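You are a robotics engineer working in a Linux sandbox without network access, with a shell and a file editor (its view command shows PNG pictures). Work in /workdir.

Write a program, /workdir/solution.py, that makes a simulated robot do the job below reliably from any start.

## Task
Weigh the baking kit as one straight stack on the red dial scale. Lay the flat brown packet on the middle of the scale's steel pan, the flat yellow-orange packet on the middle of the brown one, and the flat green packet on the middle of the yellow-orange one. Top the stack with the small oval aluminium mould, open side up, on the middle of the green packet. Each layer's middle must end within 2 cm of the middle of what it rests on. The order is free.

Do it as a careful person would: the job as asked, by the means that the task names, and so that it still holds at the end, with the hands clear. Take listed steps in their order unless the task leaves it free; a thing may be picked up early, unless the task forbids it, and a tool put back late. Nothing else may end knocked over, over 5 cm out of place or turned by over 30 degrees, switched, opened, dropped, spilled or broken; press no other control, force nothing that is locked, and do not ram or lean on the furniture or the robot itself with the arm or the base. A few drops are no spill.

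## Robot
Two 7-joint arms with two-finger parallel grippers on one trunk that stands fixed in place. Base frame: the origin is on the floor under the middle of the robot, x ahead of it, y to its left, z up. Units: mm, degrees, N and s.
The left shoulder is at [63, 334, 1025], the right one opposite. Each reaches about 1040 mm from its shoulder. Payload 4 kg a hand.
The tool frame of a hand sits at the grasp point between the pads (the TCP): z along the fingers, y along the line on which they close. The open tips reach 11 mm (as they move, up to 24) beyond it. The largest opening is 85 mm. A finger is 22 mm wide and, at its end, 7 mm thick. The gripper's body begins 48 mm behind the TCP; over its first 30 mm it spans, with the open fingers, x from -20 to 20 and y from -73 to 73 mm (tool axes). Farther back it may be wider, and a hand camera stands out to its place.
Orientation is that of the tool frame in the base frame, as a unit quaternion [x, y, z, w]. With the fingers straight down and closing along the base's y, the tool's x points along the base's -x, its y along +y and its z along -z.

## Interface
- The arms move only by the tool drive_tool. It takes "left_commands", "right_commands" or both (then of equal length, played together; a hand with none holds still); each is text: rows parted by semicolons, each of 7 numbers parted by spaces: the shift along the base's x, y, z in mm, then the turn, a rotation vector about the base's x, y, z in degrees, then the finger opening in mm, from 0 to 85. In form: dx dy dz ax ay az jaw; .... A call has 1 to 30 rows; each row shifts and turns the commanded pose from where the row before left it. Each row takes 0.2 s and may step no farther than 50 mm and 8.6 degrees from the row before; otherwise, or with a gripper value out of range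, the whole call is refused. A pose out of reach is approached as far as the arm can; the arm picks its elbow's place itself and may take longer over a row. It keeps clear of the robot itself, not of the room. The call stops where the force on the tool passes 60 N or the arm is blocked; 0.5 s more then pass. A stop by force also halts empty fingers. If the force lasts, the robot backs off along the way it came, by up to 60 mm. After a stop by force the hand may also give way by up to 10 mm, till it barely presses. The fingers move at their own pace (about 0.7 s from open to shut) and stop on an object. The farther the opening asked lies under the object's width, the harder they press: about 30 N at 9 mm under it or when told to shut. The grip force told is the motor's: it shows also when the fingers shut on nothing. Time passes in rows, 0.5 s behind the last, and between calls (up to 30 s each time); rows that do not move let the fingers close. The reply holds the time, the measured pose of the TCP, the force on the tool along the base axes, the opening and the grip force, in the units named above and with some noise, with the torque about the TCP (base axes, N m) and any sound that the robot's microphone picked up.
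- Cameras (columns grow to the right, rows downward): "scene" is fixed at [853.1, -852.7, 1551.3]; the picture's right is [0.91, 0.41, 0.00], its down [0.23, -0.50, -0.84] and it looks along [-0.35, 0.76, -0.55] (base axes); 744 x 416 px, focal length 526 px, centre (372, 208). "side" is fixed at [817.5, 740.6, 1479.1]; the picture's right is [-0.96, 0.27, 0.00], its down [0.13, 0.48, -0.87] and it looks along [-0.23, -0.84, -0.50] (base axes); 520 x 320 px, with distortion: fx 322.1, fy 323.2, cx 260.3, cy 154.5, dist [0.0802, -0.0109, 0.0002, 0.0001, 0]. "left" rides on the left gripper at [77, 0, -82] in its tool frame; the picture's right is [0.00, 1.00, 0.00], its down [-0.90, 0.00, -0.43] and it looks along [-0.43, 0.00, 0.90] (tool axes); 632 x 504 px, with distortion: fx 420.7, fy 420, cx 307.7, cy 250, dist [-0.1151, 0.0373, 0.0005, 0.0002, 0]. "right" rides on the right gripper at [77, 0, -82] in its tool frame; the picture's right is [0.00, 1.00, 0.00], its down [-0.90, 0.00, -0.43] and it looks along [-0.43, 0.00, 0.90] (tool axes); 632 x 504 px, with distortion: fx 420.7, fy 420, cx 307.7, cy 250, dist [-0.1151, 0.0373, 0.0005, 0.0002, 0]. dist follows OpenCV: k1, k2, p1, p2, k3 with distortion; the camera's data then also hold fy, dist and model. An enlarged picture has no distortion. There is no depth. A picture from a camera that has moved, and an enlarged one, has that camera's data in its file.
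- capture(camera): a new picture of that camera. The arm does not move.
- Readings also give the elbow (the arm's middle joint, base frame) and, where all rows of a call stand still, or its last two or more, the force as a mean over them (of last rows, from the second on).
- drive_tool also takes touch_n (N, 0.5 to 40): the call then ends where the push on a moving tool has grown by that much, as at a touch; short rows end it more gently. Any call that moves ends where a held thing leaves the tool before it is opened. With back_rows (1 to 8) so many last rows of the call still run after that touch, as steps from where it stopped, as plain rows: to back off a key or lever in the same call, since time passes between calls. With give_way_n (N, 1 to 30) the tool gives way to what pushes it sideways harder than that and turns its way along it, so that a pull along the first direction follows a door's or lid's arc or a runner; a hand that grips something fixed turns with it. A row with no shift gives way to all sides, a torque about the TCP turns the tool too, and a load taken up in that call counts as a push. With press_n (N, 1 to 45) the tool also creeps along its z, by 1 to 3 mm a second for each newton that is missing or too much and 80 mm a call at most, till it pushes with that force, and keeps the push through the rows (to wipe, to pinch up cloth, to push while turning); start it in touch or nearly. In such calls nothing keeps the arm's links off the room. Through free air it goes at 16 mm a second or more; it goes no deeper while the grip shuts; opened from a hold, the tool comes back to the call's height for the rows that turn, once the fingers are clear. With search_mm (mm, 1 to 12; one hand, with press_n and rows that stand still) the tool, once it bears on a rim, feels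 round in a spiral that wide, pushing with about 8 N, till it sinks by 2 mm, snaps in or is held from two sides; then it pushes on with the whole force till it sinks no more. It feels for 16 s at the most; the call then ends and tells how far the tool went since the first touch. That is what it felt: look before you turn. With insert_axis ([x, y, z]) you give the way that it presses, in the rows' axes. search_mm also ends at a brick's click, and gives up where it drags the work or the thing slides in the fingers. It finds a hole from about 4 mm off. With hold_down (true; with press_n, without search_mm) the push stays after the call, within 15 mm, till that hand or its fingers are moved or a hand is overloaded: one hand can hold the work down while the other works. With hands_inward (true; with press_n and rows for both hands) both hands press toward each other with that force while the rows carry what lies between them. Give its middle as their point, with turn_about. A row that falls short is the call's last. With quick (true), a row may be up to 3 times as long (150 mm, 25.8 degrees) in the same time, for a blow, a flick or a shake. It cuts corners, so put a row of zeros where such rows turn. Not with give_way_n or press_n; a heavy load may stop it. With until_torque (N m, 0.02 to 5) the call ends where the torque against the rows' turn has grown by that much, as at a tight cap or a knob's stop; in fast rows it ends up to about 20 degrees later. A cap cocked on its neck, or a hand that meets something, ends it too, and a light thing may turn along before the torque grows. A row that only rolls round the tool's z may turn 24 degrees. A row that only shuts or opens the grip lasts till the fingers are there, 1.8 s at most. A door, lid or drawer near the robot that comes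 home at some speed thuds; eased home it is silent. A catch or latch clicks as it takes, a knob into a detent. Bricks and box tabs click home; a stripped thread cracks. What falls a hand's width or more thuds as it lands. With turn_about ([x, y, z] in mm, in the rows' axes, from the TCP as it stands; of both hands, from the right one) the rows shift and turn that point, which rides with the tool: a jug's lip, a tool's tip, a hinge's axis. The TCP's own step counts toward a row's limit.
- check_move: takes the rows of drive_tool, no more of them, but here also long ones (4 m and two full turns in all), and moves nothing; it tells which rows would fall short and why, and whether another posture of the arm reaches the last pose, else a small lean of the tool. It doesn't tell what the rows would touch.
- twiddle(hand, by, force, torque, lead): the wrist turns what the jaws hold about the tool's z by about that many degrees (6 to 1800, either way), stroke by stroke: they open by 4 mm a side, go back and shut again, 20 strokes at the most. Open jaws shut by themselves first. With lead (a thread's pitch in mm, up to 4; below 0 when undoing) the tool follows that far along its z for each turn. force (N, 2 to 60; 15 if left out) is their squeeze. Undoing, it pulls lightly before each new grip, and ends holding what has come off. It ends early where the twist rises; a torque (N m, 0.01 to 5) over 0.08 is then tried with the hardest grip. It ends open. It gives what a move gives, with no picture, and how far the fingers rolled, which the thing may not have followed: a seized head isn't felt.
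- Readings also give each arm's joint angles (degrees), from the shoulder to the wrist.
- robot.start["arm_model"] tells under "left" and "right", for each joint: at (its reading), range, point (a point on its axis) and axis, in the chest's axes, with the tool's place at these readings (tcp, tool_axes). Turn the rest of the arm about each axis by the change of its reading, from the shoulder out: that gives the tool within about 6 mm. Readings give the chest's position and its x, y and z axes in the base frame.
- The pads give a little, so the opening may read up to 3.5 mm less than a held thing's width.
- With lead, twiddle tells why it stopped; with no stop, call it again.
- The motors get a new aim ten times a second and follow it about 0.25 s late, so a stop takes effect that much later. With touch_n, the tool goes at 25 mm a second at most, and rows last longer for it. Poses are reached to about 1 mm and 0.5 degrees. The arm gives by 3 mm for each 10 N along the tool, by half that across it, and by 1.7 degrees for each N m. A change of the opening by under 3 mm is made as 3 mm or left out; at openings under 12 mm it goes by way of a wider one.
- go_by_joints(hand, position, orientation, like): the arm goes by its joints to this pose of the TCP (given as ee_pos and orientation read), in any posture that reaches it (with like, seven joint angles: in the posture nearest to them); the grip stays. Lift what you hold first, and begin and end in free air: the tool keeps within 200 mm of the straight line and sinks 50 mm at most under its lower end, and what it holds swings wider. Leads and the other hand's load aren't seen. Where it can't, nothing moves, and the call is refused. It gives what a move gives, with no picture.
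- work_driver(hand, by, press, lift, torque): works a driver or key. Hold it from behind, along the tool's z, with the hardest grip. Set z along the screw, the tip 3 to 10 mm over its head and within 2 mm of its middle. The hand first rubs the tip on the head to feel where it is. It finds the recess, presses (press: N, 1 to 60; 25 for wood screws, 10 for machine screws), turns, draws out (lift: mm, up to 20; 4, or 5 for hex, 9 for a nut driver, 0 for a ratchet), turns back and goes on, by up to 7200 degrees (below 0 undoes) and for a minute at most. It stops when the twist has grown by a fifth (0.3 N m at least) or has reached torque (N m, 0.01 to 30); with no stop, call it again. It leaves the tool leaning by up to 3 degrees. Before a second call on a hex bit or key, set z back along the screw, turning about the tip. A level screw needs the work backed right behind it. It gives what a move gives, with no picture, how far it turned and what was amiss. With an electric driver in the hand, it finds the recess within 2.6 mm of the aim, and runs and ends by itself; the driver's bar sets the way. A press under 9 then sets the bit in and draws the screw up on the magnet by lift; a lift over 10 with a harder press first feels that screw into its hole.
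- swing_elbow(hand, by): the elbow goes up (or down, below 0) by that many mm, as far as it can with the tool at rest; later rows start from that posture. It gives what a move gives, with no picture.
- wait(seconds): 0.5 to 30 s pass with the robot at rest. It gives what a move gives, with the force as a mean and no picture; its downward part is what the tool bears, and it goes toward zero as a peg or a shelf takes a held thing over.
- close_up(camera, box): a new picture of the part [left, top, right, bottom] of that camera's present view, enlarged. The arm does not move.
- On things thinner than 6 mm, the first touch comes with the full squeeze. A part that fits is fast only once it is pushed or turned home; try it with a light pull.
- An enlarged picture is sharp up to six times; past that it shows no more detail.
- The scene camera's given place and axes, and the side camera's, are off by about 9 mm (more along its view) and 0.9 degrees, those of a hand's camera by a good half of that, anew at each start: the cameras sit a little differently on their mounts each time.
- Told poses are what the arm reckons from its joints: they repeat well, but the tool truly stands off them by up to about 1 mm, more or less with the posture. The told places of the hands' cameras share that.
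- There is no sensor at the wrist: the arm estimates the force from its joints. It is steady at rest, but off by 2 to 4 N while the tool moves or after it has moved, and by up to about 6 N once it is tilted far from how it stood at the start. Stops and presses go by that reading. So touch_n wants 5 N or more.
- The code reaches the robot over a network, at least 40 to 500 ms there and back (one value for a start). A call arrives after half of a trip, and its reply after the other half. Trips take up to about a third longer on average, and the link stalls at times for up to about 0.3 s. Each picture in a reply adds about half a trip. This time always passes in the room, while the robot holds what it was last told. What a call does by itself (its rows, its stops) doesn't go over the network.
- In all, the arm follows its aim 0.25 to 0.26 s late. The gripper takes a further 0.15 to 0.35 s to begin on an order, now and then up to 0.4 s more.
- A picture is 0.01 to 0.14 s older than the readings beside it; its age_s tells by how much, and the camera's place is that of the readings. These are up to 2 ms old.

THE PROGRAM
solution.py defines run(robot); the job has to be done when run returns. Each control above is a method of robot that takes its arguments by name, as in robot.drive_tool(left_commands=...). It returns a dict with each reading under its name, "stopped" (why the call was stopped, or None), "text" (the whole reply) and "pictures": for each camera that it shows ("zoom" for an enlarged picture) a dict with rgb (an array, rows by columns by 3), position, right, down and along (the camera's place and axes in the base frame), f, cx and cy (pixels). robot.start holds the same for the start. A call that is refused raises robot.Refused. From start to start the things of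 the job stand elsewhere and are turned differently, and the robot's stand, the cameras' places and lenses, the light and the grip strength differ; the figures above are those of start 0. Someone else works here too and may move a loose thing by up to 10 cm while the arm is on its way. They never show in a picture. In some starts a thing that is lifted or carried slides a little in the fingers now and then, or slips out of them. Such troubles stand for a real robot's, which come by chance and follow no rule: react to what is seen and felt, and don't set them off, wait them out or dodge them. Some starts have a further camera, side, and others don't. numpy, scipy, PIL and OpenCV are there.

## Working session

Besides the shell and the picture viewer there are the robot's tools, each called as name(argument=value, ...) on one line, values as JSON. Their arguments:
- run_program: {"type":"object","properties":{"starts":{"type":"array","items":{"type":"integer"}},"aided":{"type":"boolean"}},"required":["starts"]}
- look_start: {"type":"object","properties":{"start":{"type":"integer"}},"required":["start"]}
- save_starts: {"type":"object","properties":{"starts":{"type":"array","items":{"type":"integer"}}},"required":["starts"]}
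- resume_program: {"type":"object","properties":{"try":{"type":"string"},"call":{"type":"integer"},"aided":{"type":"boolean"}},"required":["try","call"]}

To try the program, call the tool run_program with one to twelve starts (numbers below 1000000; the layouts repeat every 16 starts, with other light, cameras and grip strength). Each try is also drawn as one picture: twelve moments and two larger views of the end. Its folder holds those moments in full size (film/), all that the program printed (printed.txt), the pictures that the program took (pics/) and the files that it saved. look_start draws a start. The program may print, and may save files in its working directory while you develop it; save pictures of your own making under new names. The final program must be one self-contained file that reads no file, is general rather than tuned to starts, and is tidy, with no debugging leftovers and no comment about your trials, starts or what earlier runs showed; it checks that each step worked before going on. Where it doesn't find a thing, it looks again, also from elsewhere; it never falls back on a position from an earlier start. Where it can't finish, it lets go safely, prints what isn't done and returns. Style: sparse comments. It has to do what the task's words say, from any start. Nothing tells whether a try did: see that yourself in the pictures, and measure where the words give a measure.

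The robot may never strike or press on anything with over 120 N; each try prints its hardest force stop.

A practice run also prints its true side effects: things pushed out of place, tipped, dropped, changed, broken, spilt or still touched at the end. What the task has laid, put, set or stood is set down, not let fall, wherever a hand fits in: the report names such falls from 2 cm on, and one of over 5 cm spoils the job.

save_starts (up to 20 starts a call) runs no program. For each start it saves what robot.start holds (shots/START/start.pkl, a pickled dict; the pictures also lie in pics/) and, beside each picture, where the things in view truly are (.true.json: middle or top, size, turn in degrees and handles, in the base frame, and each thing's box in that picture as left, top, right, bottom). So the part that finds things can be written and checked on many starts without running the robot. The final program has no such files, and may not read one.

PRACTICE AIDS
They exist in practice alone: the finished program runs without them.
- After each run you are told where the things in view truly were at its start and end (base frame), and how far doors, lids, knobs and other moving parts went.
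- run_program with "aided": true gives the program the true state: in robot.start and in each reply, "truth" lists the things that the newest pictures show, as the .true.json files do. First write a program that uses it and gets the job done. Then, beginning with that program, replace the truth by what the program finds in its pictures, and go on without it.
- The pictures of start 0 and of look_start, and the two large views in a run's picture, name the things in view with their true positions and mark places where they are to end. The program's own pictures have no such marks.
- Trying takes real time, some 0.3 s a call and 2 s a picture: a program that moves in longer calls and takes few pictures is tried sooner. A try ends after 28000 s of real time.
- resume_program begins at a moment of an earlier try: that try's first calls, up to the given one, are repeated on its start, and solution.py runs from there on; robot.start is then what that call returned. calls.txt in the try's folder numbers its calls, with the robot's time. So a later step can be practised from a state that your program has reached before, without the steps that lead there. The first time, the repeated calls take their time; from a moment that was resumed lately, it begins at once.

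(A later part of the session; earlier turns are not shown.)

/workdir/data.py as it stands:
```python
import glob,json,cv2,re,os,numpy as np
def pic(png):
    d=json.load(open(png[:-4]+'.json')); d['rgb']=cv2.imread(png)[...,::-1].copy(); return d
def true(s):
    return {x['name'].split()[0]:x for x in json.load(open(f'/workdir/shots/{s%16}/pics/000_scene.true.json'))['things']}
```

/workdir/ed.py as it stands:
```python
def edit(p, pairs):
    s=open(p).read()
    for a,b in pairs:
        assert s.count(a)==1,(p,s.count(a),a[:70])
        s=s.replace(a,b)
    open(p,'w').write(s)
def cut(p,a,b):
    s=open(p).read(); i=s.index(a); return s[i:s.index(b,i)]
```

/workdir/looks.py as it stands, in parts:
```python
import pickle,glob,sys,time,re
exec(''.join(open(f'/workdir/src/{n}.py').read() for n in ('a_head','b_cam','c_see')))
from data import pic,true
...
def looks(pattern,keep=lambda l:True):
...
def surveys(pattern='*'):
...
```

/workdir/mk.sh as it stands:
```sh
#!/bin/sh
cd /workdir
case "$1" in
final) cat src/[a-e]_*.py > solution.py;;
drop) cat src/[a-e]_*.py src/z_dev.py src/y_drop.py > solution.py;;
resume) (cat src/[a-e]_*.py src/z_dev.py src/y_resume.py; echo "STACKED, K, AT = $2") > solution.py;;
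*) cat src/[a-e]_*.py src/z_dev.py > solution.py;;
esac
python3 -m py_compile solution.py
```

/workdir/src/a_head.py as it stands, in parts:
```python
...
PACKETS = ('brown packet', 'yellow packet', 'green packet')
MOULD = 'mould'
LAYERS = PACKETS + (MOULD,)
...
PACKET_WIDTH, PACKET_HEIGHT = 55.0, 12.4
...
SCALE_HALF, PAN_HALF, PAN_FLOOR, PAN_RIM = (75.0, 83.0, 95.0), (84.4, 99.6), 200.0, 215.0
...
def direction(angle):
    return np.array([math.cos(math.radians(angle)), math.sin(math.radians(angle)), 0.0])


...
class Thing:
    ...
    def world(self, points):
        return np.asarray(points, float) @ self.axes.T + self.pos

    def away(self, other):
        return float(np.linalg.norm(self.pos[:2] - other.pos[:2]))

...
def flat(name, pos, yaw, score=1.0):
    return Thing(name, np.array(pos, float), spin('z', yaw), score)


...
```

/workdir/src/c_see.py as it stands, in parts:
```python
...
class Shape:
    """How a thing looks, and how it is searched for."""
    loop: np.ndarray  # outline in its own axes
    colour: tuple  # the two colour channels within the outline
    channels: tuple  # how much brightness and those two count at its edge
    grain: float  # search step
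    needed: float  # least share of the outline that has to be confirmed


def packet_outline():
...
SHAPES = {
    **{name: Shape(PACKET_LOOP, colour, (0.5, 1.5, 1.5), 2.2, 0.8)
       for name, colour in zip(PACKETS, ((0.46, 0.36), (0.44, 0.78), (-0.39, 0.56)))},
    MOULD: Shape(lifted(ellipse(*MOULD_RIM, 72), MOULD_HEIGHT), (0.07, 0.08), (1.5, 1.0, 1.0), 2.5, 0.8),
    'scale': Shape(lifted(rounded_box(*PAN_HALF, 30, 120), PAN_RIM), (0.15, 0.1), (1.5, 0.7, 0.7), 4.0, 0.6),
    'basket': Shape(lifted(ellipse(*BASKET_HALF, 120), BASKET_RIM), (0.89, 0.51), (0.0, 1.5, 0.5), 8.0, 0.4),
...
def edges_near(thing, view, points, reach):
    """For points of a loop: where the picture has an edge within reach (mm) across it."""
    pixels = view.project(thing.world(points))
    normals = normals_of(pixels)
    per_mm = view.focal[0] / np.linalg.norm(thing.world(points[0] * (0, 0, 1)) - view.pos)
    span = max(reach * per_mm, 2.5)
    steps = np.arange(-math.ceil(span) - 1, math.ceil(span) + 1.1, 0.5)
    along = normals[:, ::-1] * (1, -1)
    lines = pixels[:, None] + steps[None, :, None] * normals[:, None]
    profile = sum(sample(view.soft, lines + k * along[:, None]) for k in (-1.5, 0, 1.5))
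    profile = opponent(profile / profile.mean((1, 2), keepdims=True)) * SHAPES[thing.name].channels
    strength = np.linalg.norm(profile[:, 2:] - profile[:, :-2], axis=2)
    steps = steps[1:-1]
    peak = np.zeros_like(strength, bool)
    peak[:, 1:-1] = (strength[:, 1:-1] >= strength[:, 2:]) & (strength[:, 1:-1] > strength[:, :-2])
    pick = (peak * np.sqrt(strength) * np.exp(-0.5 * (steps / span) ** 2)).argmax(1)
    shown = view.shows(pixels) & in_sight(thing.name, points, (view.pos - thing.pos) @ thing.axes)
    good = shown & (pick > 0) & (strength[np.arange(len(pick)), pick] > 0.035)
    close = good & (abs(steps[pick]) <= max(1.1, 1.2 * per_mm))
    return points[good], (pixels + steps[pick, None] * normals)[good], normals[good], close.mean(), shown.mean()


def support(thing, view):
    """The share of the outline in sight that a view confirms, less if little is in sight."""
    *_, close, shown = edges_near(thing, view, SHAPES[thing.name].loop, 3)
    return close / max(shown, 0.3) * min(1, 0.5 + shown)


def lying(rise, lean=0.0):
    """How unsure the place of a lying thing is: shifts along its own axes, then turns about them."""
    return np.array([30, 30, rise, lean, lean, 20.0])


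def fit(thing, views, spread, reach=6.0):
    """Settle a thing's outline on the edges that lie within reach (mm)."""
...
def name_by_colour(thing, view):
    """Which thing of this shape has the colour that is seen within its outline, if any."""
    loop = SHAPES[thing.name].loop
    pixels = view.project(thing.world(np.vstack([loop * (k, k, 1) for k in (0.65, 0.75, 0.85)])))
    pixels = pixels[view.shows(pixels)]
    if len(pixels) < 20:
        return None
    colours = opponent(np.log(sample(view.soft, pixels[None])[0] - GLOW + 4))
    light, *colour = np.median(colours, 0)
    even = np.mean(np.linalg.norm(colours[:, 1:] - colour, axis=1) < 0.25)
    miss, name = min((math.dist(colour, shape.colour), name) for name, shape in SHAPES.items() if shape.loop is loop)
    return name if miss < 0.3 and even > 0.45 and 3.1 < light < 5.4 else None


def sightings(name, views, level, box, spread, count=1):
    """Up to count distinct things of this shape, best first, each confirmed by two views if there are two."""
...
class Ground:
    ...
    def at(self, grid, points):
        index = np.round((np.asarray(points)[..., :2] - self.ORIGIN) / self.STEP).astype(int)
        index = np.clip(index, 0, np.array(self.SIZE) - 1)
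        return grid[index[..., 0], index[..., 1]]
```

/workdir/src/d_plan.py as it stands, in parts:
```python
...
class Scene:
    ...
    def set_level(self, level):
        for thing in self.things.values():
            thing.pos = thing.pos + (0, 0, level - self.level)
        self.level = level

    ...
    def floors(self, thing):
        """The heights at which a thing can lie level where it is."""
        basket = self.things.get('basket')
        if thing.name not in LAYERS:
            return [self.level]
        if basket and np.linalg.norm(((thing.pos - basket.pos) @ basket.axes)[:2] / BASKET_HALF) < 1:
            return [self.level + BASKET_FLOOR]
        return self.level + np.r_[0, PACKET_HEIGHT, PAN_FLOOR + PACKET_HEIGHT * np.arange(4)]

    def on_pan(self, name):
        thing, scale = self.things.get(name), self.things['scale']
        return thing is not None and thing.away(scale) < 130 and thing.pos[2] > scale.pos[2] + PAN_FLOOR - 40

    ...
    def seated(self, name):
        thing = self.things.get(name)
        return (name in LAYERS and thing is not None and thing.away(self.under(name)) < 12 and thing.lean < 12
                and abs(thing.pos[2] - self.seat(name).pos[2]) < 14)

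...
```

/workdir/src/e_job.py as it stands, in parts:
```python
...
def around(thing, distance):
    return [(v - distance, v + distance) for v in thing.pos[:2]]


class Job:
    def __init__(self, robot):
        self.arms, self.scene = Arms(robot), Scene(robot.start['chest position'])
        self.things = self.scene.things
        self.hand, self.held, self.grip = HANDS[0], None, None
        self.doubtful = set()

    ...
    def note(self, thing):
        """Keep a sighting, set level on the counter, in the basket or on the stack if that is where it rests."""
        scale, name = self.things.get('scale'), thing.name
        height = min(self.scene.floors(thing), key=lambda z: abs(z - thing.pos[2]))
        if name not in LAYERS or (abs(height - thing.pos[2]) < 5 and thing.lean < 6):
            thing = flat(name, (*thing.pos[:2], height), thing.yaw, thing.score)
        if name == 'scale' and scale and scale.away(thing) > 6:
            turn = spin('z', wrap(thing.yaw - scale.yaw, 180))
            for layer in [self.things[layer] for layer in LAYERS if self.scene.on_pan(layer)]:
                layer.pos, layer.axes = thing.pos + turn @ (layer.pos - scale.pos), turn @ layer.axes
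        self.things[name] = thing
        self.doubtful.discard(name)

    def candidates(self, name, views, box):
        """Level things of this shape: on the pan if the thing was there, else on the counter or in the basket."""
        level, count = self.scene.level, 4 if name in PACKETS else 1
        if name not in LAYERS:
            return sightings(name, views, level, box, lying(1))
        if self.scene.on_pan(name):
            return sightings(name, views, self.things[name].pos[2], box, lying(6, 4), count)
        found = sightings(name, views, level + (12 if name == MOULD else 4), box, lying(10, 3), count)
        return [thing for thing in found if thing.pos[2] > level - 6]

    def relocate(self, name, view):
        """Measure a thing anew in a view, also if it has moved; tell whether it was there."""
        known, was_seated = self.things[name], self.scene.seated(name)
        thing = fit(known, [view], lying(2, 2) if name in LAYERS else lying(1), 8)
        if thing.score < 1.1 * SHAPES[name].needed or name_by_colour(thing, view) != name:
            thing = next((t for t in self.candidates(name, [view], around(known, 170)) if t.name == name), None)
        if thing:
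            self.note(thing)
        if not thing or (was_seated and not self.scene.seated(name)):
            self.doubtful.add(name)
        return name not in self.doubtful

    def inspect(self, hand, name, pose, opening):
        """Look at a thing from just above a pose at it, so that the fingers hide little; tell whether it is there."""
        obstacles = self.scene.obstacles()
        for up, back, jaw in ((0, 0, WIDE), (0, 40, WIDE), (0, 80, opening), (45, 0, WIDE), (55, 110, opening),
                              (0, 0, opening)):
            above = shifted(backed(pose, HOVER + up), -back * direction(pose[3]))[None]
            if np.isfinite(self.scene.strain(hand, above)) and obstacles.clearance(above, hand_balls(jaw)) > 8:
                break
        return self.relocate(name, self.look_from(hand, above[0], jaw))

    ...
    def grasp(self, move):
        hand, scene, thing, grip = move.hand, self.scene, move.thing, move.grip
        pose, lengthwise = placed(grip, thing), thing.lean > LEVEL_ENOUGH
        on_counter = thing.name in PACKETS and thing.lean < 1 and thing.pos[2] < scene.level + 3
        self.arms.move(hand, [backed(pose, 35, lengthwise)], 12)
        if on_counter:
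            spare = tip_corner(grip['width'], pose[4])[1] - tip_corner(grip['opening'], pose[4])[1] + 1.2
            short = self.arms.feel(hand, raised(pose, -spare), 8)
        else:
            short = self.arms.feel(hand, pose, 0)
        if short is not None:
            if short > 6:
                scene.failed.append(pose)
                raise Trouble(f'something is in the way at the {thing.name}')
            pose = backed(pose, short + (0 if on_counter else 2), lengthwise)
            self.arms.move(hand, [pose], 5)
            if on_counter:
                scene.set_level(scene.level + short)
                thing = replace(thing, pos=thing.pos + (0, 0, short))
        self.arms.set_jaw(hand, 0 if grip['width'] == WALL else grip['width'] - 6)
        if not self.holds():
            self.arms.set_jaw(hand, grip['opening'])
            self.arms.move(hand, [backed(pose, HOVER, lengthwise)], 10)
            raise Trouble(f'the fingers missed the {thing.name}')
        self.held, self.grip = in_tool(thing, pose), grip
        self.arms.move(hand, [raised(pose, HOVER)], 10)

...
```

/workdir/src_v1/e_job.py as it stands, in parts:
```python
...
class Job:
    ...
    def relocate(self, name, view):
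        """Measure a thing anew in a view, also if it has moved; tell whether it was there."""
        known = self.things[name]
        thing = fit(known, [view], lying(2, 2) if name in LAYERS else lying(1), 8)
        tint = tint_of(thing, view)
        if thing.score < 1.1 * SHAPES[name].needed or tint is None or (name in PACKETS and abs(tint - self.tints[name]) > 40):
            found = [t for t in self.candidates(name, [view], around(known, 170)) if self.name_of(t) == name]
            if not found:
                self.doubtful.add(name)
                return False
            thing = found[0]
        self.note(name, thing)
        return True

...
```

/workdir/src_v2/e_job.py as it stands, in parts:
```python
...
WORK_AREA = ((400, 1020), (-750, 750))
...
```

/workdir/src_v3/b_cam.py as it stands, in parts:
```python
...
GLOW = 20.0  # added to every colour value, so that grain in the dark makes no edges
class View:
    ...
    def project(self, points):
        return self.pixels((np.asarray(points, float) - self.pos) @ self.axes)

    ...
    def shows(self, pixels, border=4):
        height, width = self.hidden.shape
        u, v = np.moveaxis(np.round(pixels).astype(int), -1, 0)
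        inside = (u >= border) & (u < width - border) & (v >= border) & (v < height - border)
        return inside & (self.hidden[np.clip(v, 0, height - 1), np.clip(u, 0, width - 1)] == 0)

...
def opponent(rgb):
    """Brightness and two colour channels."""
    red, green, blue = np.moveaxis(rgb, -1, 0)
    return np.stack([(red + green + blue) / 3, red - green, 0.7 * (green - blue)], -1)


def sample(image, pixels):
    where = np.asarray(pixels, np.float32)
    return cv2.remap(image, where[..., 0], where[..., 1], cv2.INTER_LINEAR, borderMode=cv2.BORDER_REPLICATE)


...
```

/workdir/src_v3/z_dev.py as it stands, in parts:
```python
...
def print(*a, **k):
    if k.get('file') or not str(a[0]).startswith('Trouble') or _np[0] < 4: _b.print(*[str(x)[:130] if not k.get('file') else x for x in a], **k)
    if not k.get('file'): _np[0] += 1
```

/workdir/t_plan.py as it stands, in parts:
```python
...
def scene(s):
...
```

```bash
cd /workdir && cat > t_sc.py <<'E'
from looks import *
tiles=[]
for l in looks(sys.argv[1],lambda l:l['name']=='scale'):
    v=l['view']; d=l['file'].split('/')[-3]
    k=l['thing']; t=fit(k,[v],lying(1),8)
    loop=SHAPES['scale'].loop; px=v.project(t.world(np.vstack([loop*(q,q,1) for q in (0.65,0.75,0.85)]))); px=px[v.shows(px)]
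    col=opponent(np.log(sample(v.soft,px[None])[0]-GLOW+4)); m=np.median(col,0); even=np.mean(np.linalg.norm(col[:,1:]-m[1:],axis=1)<0.25)
    ok=t.score>=1.1*0.6 and name_by_colour(t,v)=='scale'
    if len(sys.argv)>2 or not ok or t.score<0.72:
        print(d,l['kind'],l['file'].split('/')[-1],t.pos,'s%.2f'%t.score,'col',np.round(m,2).tolist(),'even %.2f'%even,name_by_colour(t,v))
    if not ok:
        im=v.rgb[...,::-1].copy()
        for p in v.project(t.world(loop)): cv2.circle(im,tuple(np.int32(np.round(p))),1,(0,255,0),-1)
        tiles.append(cv2.resize(im,None,fx=0.7,fy=0.7))
if tiles:
    tiles=tiles[:6]; tiles+=[tiles[0]*0]*(-len(tiles)%3)
    cv2.imwrite('v/a.png',np.vstack([np.hstack(tiles[i:i+3]) for i in range(0,len(tiles),3)]))
E
export OMP_NUM_THREADS=1 OPENBLAS_NUM_THREADS=1; python3 t_sc.py '019*'
```

```text
019_start102 held-view 162_right.png [ 806.5 -248.   879.9] s0.69 col [4.5, 0.05999999865889549, 0.09000000357627869] even 0.96 scale
019_start104 free 248_right.png [ 809.3 -249.6  881.3] s0.72 col [4.550000190734863, 0.07999999821186066, 0.07000000029802322] even 1.00 scale
019_start105 held-view 192_right.png [ 807.6 -198.7  878.8] s0.68 col [4.46999979019165, 0.09000000357627869, 0.07999999821186066] even 0.96 scale
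019_start106 free 137_right.png [806.7 -49.9 878.4] s0.71 col [4.690000057220459, 0.10999999940395355, 0.10000000149011612] even 1.00 scale
019_start106 held-view 168_right.png [807.8 -50.1 875.9] s0.72 col [4.599999904632568, 0.10999999940395355, 0.10999999940395355] even 0.80 scale
019_start107 free 078_right.png [ 807.3 -200.5  877.4] s0.68 col [4.650000095367432, 0.07999999821186066, 0.07999999821186066] even 1.00 scale
019_start109 held-view 207_right.png [ 806.  -249.4  878.3] s0.67 col [4.650000095367432, 0.09000000357627869, 0.10000000149011612] even 0.96 scale
019_start109 free 221_right.png [ 807.3 -251.6  877.8] s0.68 col [4.840000152587891, 0.10000000149011612, 0.10000000149011612] even 1.00 scale
019_start110 held-view 049_right.png [ 811.1 -248.8  884.5] s0.56 col [4.760000228881836, 0.07999999821186066, 0.07999999821186066] even 1.00 scale
019_start110 free 065_right.png [ 810.1 -248.2  884.8] s0.66 col [4.739999771118164, 0.07000000029802322, 0.07000000029802322] even 1.00 scale
019_start110 held-view 151_right.png [ 811.4 -248.6  884.4] s0.61 col [4.730000019073486, 0.07999999821186066, 0.09000000357627869] even 0.94 scale
019_start110 free 166_right.png [ 810.1 -248.2  884.1] s0.59 col [4.980000019073486, 0.07000000029802322, 0.09000000357627869] even 1.00 scale
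019_start110 free 206_right.png [ 810.1 -248.2  883.8] s0.65 col [4.880000114440918, 0.07000000029802322, 0.09000000357627869] even 0.95 scale
019_start110 held-view 245_right.png [ 813.8 -245.5  881.8] s0.61 col [4.699999809265137, 0.07000000029802322, 0.07999999821186066] even 0.95 scale
019_start110 free 259_right.png [ 809.8 -249.2  881.6] s0.61 col [4.829999923706055, 0.07999999821186066, 0.09000000357627869] even 1.00 scale
```

View /workdir/v/a.png

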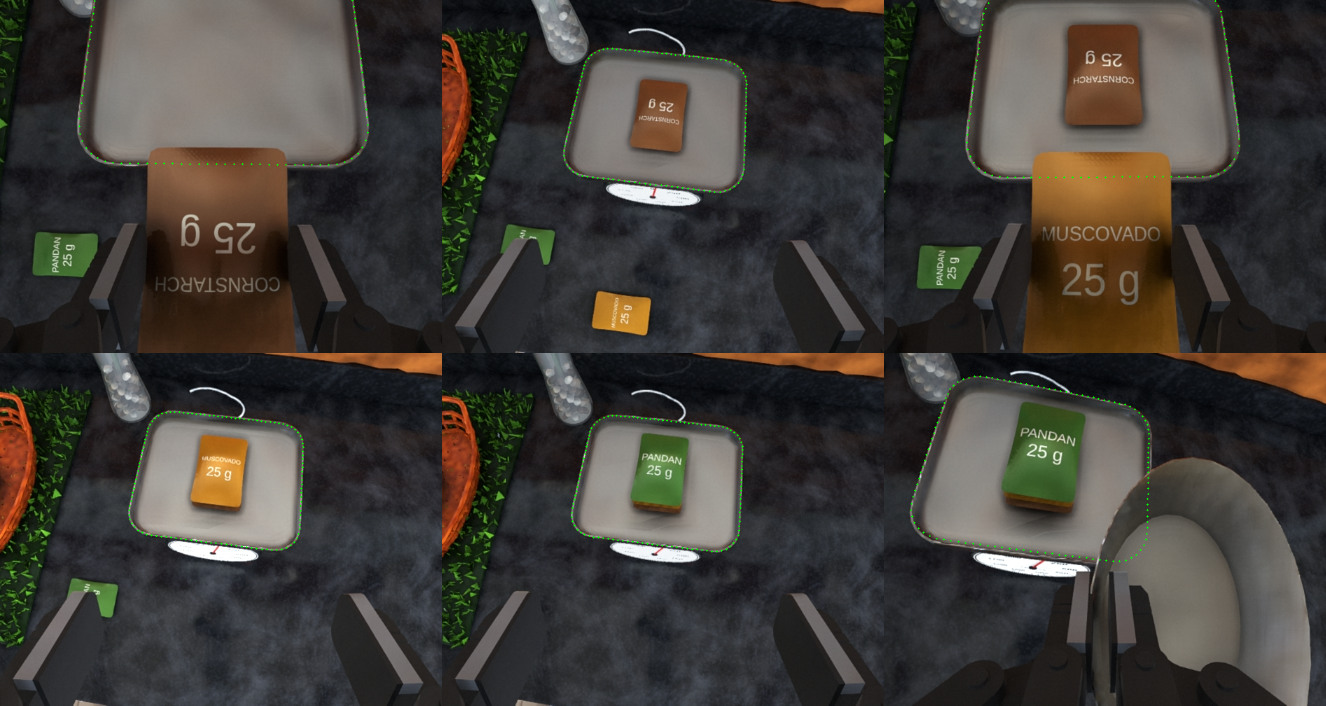

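```bash
cd /workdir && python3 - <<'E'
from ed import *
edit('src/c_see.py',[
('''    needed: float  # least share of the outline that has to be confirmed
''','''    needed: float  # least share of the outline that has to be confirmed
    slack: float = 1.2  # how far an edge may lie from the outline to confirm it
'''),
('''max(1.1, 1.2 * per_mm))''','''max(1.1, SHAPES[thing.name].slack * per_mm))'''),
])
E
cat > t_sc2.py <<'E'
from looks import *
import dataclasses
rng=np.random.default_rng(0)
L=list(looks('019*',lambda l:l['name']=='scale'))
print(len(L))
T=[];F=[]
for l in L:
    v=l['view']; t=fit(l['thing'],[v],lying(1),8); T.append((t,v))
    for _ in range(6):
        a=rng.uniform(0,360); r=rng.uniform(14,110)
        f=fit(flat('scale',t.pos+r*direction(a),t.yaw+rng.normal()*5),[v],lying(1),8)
        if f.away(t)>8: F.append((f,v,f.away(t)))
for slack in (1.2,2,2.5,3):
    SHAPES['scale']=dataclasses.replace(SHAPES['scale'],slack=slack)
    a=np.array([support(t,v) for t,v in T]); b=np.array([support(t,v)*(name_by_colour(t,v)=='scale') for t,v,_ in F])
    print(slack,'true',np.percentile(a,[0,2,10,50]).round(2).tolist(),'false',np.percentile(b,[50,90,98,100]).round(2).tolist(),[(round(F[i][2]),round(b[i],2)) for i in np.argsort(-b)[:5]])
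E
export OMP_NUM_THREADS=1 OPENBLAS_NUM_THREADS=1; time python3 t_sc2.py
```

```text
90
1.2 true [0.56, 0.6, 0.68, 0.82] false [0.3, 0.45, 0.58, 0.73] [(18, np.float64(0.73)), (18, np.float64(0.71)), (21, np.float64(0.7)), (23, np.float64(0.68)), (26, np.float64(0.67))]
2 true [0.73, 0.74, 0.79, 0.87] false [0.42, 0.59, 0.71, 0.78] [(18, np.float64(0.78)), (21, np.float64(0.77)), (18, np.float64(0.76)), (9, np.float64(0.74)), (72, np.float64(0.74))]
2.5 true [0.78, 0.8, 0.83, 0.89] false [0.47, 0.64, 0.75, 0.84] [(9, np.float64(0.84)), (21, np.float64(0.83)), (72, np.float64(0.81)), (18, np.float64(0.78)), (21, np.float64(0.78))]
3 true [0.79, 0.8, 0.84, 0.91] false [0.51, 0.68, 0.78, 0.88] [(9, np.float64(0.88)), (21, np.float64(0.86)), (9, np.float64(0.85)), (18, np.float64(0.84)), (72, np.float64(0.82))]
real	0m15.333s
user	0m14.351s
sys	0m0.976s
```

```bash
cd /workdir && python3 - <<'E'
from ed import *
edit('src/c_see.py',[
('''(0.15, 0.1), (1.5, 0.7, 0.7), 4.0, 0.6),''','''(0.15, 0.1), (1.5, 0.7, 0.7), 4.0, 0.66, 2),'''),
])
edit('src/d_plan.py',[
('''        return self.level + np.r_[0, PACKET_HEIGHT, PAN_FLOOR + PACKET_HEIGHT * np.arange(4)]
''','''        if thing.pos[2] > self.level + PAN_FLOOR / 2:
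            return self.level + PAN_FLOOR + PACKET_HEIGHT * np.arange(4)
        bare = self.ground and self.ground.at(self.ground.room, thing.pos) > 30
        others = [other for name, other in self.things.items() if name in PACKETS and name != thing.name]
        if bare and all(thing.away(other) > 70 for other in others):
            return [self.level]
        return [self.level, self.level + PACKET_HEIGHT]
'''),
])
edit('src/e_job.py',[
('''        if name not in LAYERS or (abs(height - thing.pos[2]) < 5 and thing.lean < 6):
            thing = flat(name, (*thing.pos[:2], height), thing.yaw, thing.score)
''','''        if name not in LAYERS or (thing.pos[2] < height + 8 and thing.lean < 6):
            thing = flat(name, (*thing.pos[:2], height), thing.yaw, thing.score)
        else:
            thing = replace(thing, pos=thing.pos + (0, 0, max(self.scene.level - thing.lowest, 0)))
'''),
(cut('src/e_job.py','        thing = fit(known, [view]','        return name not in self.doubtful'),
'''        near = fit(known, [view], lying(2, 2) if name in LAYERS else lying(1), 8)
        found = [near] if near.score > SHAPES[name].needed and name_by_colour(near, view) == name else []
        if not found or near.score < 0.9:
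            found += [thing for thing in self.candidates(name, [view], around(known, 170)) if thing.name == name]
        if found:
            self.note(max(found, key=lambda thing: thing.score))
        if not found or (was_seated and not self.scene.seated(name)):
            self.doubtful.add(name)
'''),
('''                scene.set_level(scene.level + short)
''','''                scene.set_level(thing.pos[2] + short)
'''),
])
E
./mk.sh; awk 'length>120{print FILENAME":"FNR": "length}' src/[a-e]_*.py
cat > t_rel.py <<'E'
from looks import *
exec(''.join(open(f'/workdir/src/{n}.py').read() for n in ('d_plan','e_job')))
# replay the single-view relocation on logged views, from the logged place and from displaced ones
rng=np.random.default_rng(1)
class R: start={'chest position':(0,0,1025)}
bad=0;n=0;errs=[]
for l in looks(sys.argv[1],lambda l:l['kind']!='held' and l['name'] in sys.argv[2].split(',')):
    v=l['view']; k=l['thing']
    for r in (0,20,60):
        j=Job(R); j.scene.level=880.; j.things['scale']=flat('scale',(810,k.pos[1] if k.pos[2]>1000 else -250,880),0)
        j.things[k.name]=replace(k,pos=k.pos+r*direction(rng.uniform(0,360)))
        ok=j.relocate(k.name,v); e=j.things[k.name].away(k); n+=1
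        if (ok and e>4) or (not ok and r==0): print(l['file'].split('runs/')[1],l['kind'],k.name,r,ok,'%.1f'%e,'s%.2f'%j.things[k.name].score)
        bad+=not ok
print(n,'not found',bad)
E
export OMP_NUM_THREADS=1 OPENBLAS_NUM_THREADS=1; (time python3 t_rel.py '019*' scale > /tmp/r1.txt 2>&1) 2>&1 | grep real & python3 t_rel.py '019*' mould > /tmp/r2.txt 2>&1; wait; tail -20 /tmp/r1.txt /tmp/r2.txt
```

```text
real	0m54.804stail: option used in invalid context -- 2
```

```bash
cd /workdir && tail -n 20 /tmp/r1.txt; tail -n 20 /tmp/r2.txt
```

```text
019_start108/pics/174_right.png held-view scale 60 True 69.6 s0.83
019_start109/pics/082_right.png held-view scale 20 True 22.9 s0.71
019_start109/pics/082_right.png held-view scale 60 True 22.9 s0.68
019_start109/pics/112_right.png held-view scale 20 True 20.3 s0.78
019_start109/pics/112_right.png held-view scale 60 True 20.2 s0.73
019_start109/pics/207_right.png held-view scale 0 True 71.1 s0.85
019_start109/pics/207_right.png held-view scale 20 True 71.0 s0.85
019_start109/pics/207_right.png held-view scale 60 True 71.0 s0.84
019_start110/pics/049_right.png held-view scale 20 True 6.5 s0.81
019_start110/pics/151_right.png held-view scale 20 True 18.1 s0.78
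019_start110/pics/151_right.png held-view scale 60 True 18.1 s0.79
019_start110/pics/192_right.png held-view scale 20 True 22.7 s0.73
019_start110/pics/245_right.png held-view scale 20 True 68.2 s0.67
019_start110/pics/245_right.png held-view scale 60 True 68.2 s0.69
019_start110/pics/259_right.png free scale 0 True 5.2 s0.78
019_start110/pics/259_right.png free scale 20 True 257.0 s0.66
019_start111/pics/233_right.png held-view scale 20 True 38.2 s0.85
019_start111/pics/293_right.png held-view scale 20 True 69.7 s0.80
019_start111/pics/293_right.png held-view scale 60 True 69.5 s0.74
270 not found 2
99 not found 0
```

```bash
cd /workdir && python3 - <<'E'
from ed import *
edit('src/e_job.py',[
(cut('src/e_job.py','    def candidates(self','    def inspect(self'),
'''    def candidates(self, name, views, box):
        """Things of this shape that stand level on the counter or in the basket."""
        level, count = self.scene.level, 4 if name in PACKETS else 1
        if name not in LAYERS:
            return sightings(name, views, level, box, lying(1))
        found = sightings(name, views, level + (12 if name == MOULD else 4), box, lying(10, 3), count)
        return [thing for thing in found if thing.pos[2] > level - 9]

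    def relocate(self, name, view):
        """Measure a thing anew in one view; tell whether it is there. Only on the counter is it sought farther off."""
        known, was_seated = self.things[name], self.scene.seated(name)
        near = fit(known, [view], lying(2, 2) if name in LAYERS else lying(1), 8)
        found = [near] if near.score > SHAPES[name].needed and name_by_colour(near, view) == name else []
        if name == 'scale' or self.scene.on_pan(name):
            found = [thing for thing in found if thing.away(known) < 8]
        elif not found or near.score < 0.9:
            found += [thing for thing in self.candidates(name, [view], around(known, 170)) if thing.name == name]
        if found:
            self.note(max(found, key=lambda thing: thing.score))
        if not found or (was_seated and not self.scene.seated(name)):
            self.doubtful.add(name)
        return name not in self.doubtful

'''),
('''        if name == 'scale' and scale and scale.away(thing) > 6:
''','''        if name == 'scale' and scale and scale.away(thing) > 8:
'''),
('''                layer.pos, layer.axes = thing.pos + turn @ (layer.pos - scale.pos), turn @ layer.axes
''','''                layer.pos, layer.axes = thing.pos + turn @ (layer.pos - scale.pos), turn @ layer.axes
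                self.doubtful.add(layer.name)
'''),
])
E
./mk.sh; awk 'length>120{print FILENAME":"FNR": "length}' src/[a-e]_*.py
cat > t_sv.py <<'E'
from looks import *
for s,d,V in surveys(sys.argv[1]):
    f=sightings('scale',V,880,WORK_AREA,lying(12),3)
    g=sightings('scale',V,880,WORK_AREA,lying(1),3)
    print(s,[(t.pos.round().tolist(),round(t.score,2)) for t in f],[(t.pos.round().tolist(),round(t.score,2)) for t in g],flush=True)
E
export OMP_NUM_THREADS=1 OPENBLAS_NUM_THREADS=1; python3 t_rel.py '019*' scale > /tmp/r1.txt 2>&1 & python3 t_sv.py '019*' > /tmp/r2.txt 2>&1; wait; tail -n 30 /tmp/r1.txt; cat /tmp/r2.txt | sed 's/np.float64//g'
```

```text
019_start100/pics/049_right.png held-view scale 20 True 18.3 s0.78
019_start100/pics/196_right.png free scale 20 True 18.3 s0.77
019_start101/pics/122_right.png held-view scale 20 True 20.3 s0.77
019_start101/pics/165_right.png free scale 20 True 17.1 s0.74
019_start102/pics/134_right.png held-view scale 20 True 26.2 s0.72
019_start103/pics/188_right.png free scale 20 True 16.9 s0.69
019_start104/pics/182_right.png free scale 20 True 17.4 s0.78
019_start105/pics/064_right.png free scale 20 True 18.3 s0.70
019_start105/pics/192_right.png held-view scale 20 True 16.1 s0.69
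019_start107/pics/063_right.png held-view scale 20 True 26.7 s0.72
019_start108/pics/075_right.png held-view scale 20 True 21.2 s0.76
019_start108/pics/105_right.png held-view scale 20 True 20.8 s0.79
019_start108/pics/174_right.png held-view scale 20 True 13.9 s0.70
019_start108/pics/189_right.png free scale 20 True 17.5 s0.67
019_start109/pics/193_right.png free scale 20 True 18.4 s0.75
019_start110/pics/049_right.png held-view scale 20 True 20.3 s0.67
019_start110/pics/166_right.png free scale 20 True 17.2 s0.72
019_start110/pics/259_right.png free scale 0 True 5.2 s0.78
270 not found 163
100 [([809.0, -250.0, 881.0], (1.0)), ([839.0, 151.0, 882.0], (0.84)), ([640.0, -243.0, 879.0], (0.74))] [([809.0, -250.0, 881.0], (1.0)), ([640.0, -243.0, 879.0], (0.69))]
101 [([810.0, -299.0, 880.0], (1.0)), ([638.0, -28.0, 874.0], (0.77)), ([639.0, -298.0, 870.0], (0.72))] [([810.0, -299.0, 880.0], (1.0)), ([637.0, -28.0, 878.0], (0.76)), ([780.0, -100.0, 879.0], (0.75))]
102 [([809.0, -250.0, 878.0], (0.98)), ([639.0, -268.0, 872.0], (0.72)), ([779.0, -54.0, 869.0], (0.78))] [([808.0, -250.0, 879.0], (0.98)), ([778.0, -52.0, 878.0], (0.81))]
103 [([809.0, -200.0, 878.0], (0.99)), ([639.0, -217.0, 873.0], (0.72)), ([868.0, 6.0, 880.0], (0.69))] [([809.0, -200.0, 878.0], (0.99)), ([466.0, 46.0, 881.0], (0.7))]
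104 [([810.0, -249.0, 883.0], (0.99)), ([641.0, -209.0, 869.0], (0.72)), ([555.0, -249.0, 883.0], (0.75))] [([810.0, -249.0, 883.0], (1.0)), ([644.0, 20.0, 879.0], (0.74)), ([644.0, -209.0, 878.0], (0.73))]
105 [([809.0, -201.0, 877.0], (1.0))] [([809.0, -201.0, 877.0], (1.0))]
106 [([808.0, -51.0, 876.0], (1.0)), ([805.0, 132.0, 868.0], (0.77)), ([551.0, -455.0, 877.0], (0.72))] [([808.0, -51.0, 877.0], (1.0)), ([802.0, 135.0, 879.0], (0.77)), ([868.0, 320.0, 880.0], (0.67))]
107 [([809.0, -201.0, 875.0], (1.0)), ([875.0, -13.0, 870.0], (0.83)), ([385.0, -427.0, 882.0], (0.75))] [([808.0, -201.0, 875.0], (0.99)), ([860.0, -2.0, 880.0], (0.67))]
108 [([810.0, -250.0, 881.0], (1.0)), ([794.0, -67.0, 876.0], (0.69))] [([810.0, -250.0, 881.0], (1.0)), ([553.0, -367.0, 879.0], (0.67))]
109 [([809.0, -252.0, 876.0], (1.0)), ([629.0, -1.0, 882.0], (0.83)), ([638.0, -239.0, 871.0], (0.8))] [([808.0, -252.0, 877.0], (0.98)), ([628.0, -1.0, 882.0], (0.81)), ([551.0, -279.0, 880.0], (0.71))]
110 [([810.0, -248.0, 886.0], (1.0)), ([641.0, -256.0, 873.0], (0.72)), ([872.0, -51.0, 875.0], (0.68))] [([812.0, -248.0, 885.0], (0.99)), ([774.0, -63.0, 881.0], (0.69)), ([865.0, -48.0, 881.0], (0.68))]
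111 [([809.0, -300.0, 879.0], (1.0)), ([642.0, 39.0, 880.0], (0.79)), ([787.0, 425.0, 873.0], (0.72))] [([809.0, -300.0, 880.0], (1.0)), ([642.0, 39.0, 880.0], (0.81)), ([640.0, -273.0, 879.0], (0.67))]
```

```bash
cd /workdir && cat > t_sv2.py <<'E'
from looks import *
def light(t,v):
    loop=SHAPES[t.name].loop; px=v.project(t.world(np.vstack([loop*(q,q,1) for q in (0.65,0.75,0.85)]))); px=px[v.shows(px)]
    if len(px)<150: return None
    c=opponent(np.log(sample(v.soft,px[None])[0]-GLOW+4))[:,0]
    return np.percentile(c,[20,50])
T=[];F=[]
for s,d,V in surveys(sys.argv[1]):
    f=sightings('scale',V,880,WORK_AREA,lying(12),3)
    tr=[x for x in (light(f[0],v) for v in V if support(f[0],v)>0.6) if x is not None]; T+=tr
    fa=[x for t in f[1:] for x in (light(t,v) for v in V if support(t,v)>0.52) if x is not None]; F+=fa
    print(s,f[0].pos.round(),'%.2f'%f[0].score,np.min(tr,0).round(2),np.max(fa,0).round(2) if fa else '',flush=True)
np.set_printoptions(precision=2)
print('true',np.percentile(T,[0,2,10,50],axis=0).T,'false',np.percentile(F,[50,90,98,100],axis=0).T)
E
export OMP_NUM_THREADS=1 OPENBLAS_NUM_THREADS=1; python3 t_sv2.py '019*' > /tmp/r1.txt 2>&1 & python3 t_sv2.py '01[2356]*' > /tmp/r2.txt 2>&1; wait; tail -n 5 /tmp/r1.txt; tail -n 40 /tmp/r2.txt
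```

```text
110 [ 810. -248.  886.] 1.00 [4.  4.3] [3.7 3.9]
111 [ 809. -300.  879.] 1.00 [4.2 4.3] [3.5 4.9]
true [[4.04 4.04 4.12 4.41]
 [4.16 4.2  4.25 4.52]] false [[3.26 3.65 3.72 3.74]
 [3.59 3.89 4.06 4.9 ]]
37 [ 809. -298.  882.] 1.00 [4.2 4.2] [3.6 3.8]
41 [ 810. -200.  878.] 1.00 [4.3 4.3] [3.8 3.9]
42 [810. -50. 881.] 1.00 [4.2 4.2] [3.6 3.8]
43 [ 808. -201.  878.] 0.96 [4.4 4.5] [2.9 3.2]
44 [ 810. -249.  882.] 0.99 [4.2 4.3] [3.4 3.7]
45 [ 809. -251.  878.] 1.00 [4.2 4.2] [3.6 3.8]
46 [ 808. -251.  877.] 1.00 [4.2 4.2] [3.6 3.8]
47 [ 810. -300.  884.] 1.00 [4.2 4.2] [3.6 3.8]
48 [ 809. -250.  878.] 1.00 [4.2 4.4] [3.2 3.6]
49 [ 808. -200.  880.] 1.00 [4.2 4.2] [3.5 3.8]
50 [ 810. -250.  879.] 1.00 [4.2 4.4] [3.7 3.9]
53 [ 811. -298.  876.] 1.00 [4.2 4.3] [3.6 3.8]
57 [ 811. -200.  882.] 1.00 [4.2 4.3] [3.5 3.7]
59 [ 808. -200.  877.] 1.00 [4.1 4.2] 
62 [ 810. -248.  883.] 1.00 [4.1 4.2] [3.2 3.6]
63 [ 808. -301.  879.] 1.00 [4.  4.1] [3.6 3.8]
64 [ 809. -250.  879.] 0.99 [4.2 4.3] [3.6 3.8]
73 [ 811. -200.  882.] 1.00 [4.2 4.3] [3.7 3.9]
65 [ 810. -200.  881.] 1.00 [4.2 4.2] 
66 [ 809. -250.  879.] 1.00 [4.5 4.5] [3.7 3.9]
69 [ 808. -301.  882.] 0.99 [4.4 4.5] [3.5 3.7]
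true [[4.01 4.08 4.16 4.38]
 [4.12 4.16 4.25 4.47]] false [[3.41 3.61 3.7  3.8 ]
 [3.68 3.82 3.9  3.92]]
```

```bash
cd /workdir && python3 - <<'E'
from ed import *
edit('src/c_see.py',[
('''    slack: float = 1.2  # how far an edge may lie from the outline to confirm it
''','''    slack: float = 1.2  # how far an edge may lie from the outline to confirm it
    darkest: float = 3.1  # least brightness within the outline
'''),
('''4.0, 0.66, 2),''','''4.0, 0.66, 2, 3.95),'''),
('''even > 0.45 and 3.1 < light < 5.4''','''even > 0.45 and SHAPES[name].darkest < light < 5.4'''),
])
E
./mk.sh; awk 'length>120{print FILENAME":"FNR": "length}' src/[a-e]_*.py
cat > res.py <<'E'
import sys,re,glob
# summary of troubles and costs per run from the dev logs
for d in sorted(glob.glob('/workdir/runs/'+sys.argv[1])):
    try: s=open(d+'/log.txt').read()
    except FileNotFoundError: continue
    tr=re.findall(r'TROUBLE (.*)',s); slips=sum('left the tool' in t for t in tr)
    print(d.split('/')[-1],'slips',slips,'other',[t[:60] for t in tr if 'left the tool' not in t][:6],'relocF',re.findall(r'RELOC (\w+).* False',s),'finds',len(re.findall('>> find_again',s)),'overviews',s.count('>> overview')-1,'plans',''.join(m[0]+m[1][0]+' ' for m in re.findall(r"PLAN \('(.).*?\) (\w+)",s)),'TB' if 'Traceback' in s else '')
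E
python3 res.py '019*'
```

```text
019_start100 slips 0 other [] relocF [] finds 0 overviews 0 plans bs ys gd gs ms ms  
019_start101 slips 0 other [] relocF [] finds 0 overviews 0 plans bs ys gd gs ms  
019_start102 slips 0 other [] relocF [] finds 0 overviews 0 plans bd bs ys gd gs ms  
019_start103 slips 4 other [] relocF [] finds 4 overviews 0 plans bs ys ys gd gs gs ms ms ms ms  
019_start104 slips 2 other [] relocF [] finds 2 overviews 0 plans bs yd ys ys yd ys gd gs ms  
019_start105 slips 0 other ['the fingers missed the green packet'] relocF [] finds 1 overviews 0 plans bs ys gs gs ms ms  
019_start106 slips 1 other [] relocF [] finds 1 overviews 0 plans bd bs ys ys gd gs ms  
019_start107 slips 1 other ['no hand can get at the yellow packet', 'no hand can get at the yellow packet', 'no hand can get at the yellow packet', 'no hand can get at the yellow packet', 'no hand can get at the yellow packet', 'no hand can get at the yellow packet'] relocF [] finds 27 overviews 0 plans bd bs ys ys ys  
019_start108 slips 0 other ['something is in the way at the brown packet'] relocF [] finds 1 overviews 0 plans bs bs ys gd gs ms  
019_start109 slips 2 other [] relocF [] finds 2 overviews 0 plans bs bs ys gd gs gs ms  
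019_start110 slips 0 other [] relocF ['scale', 'scale', 'scale'] finds 3 overviews 1 plans bs ys gs ms ms  
019_start111 slips 4 other ['the fingers missed the brown packet'] relocF [] finds 5 overviews 0 plans bs bs ys ys gs gs gd gs ms ms  
```

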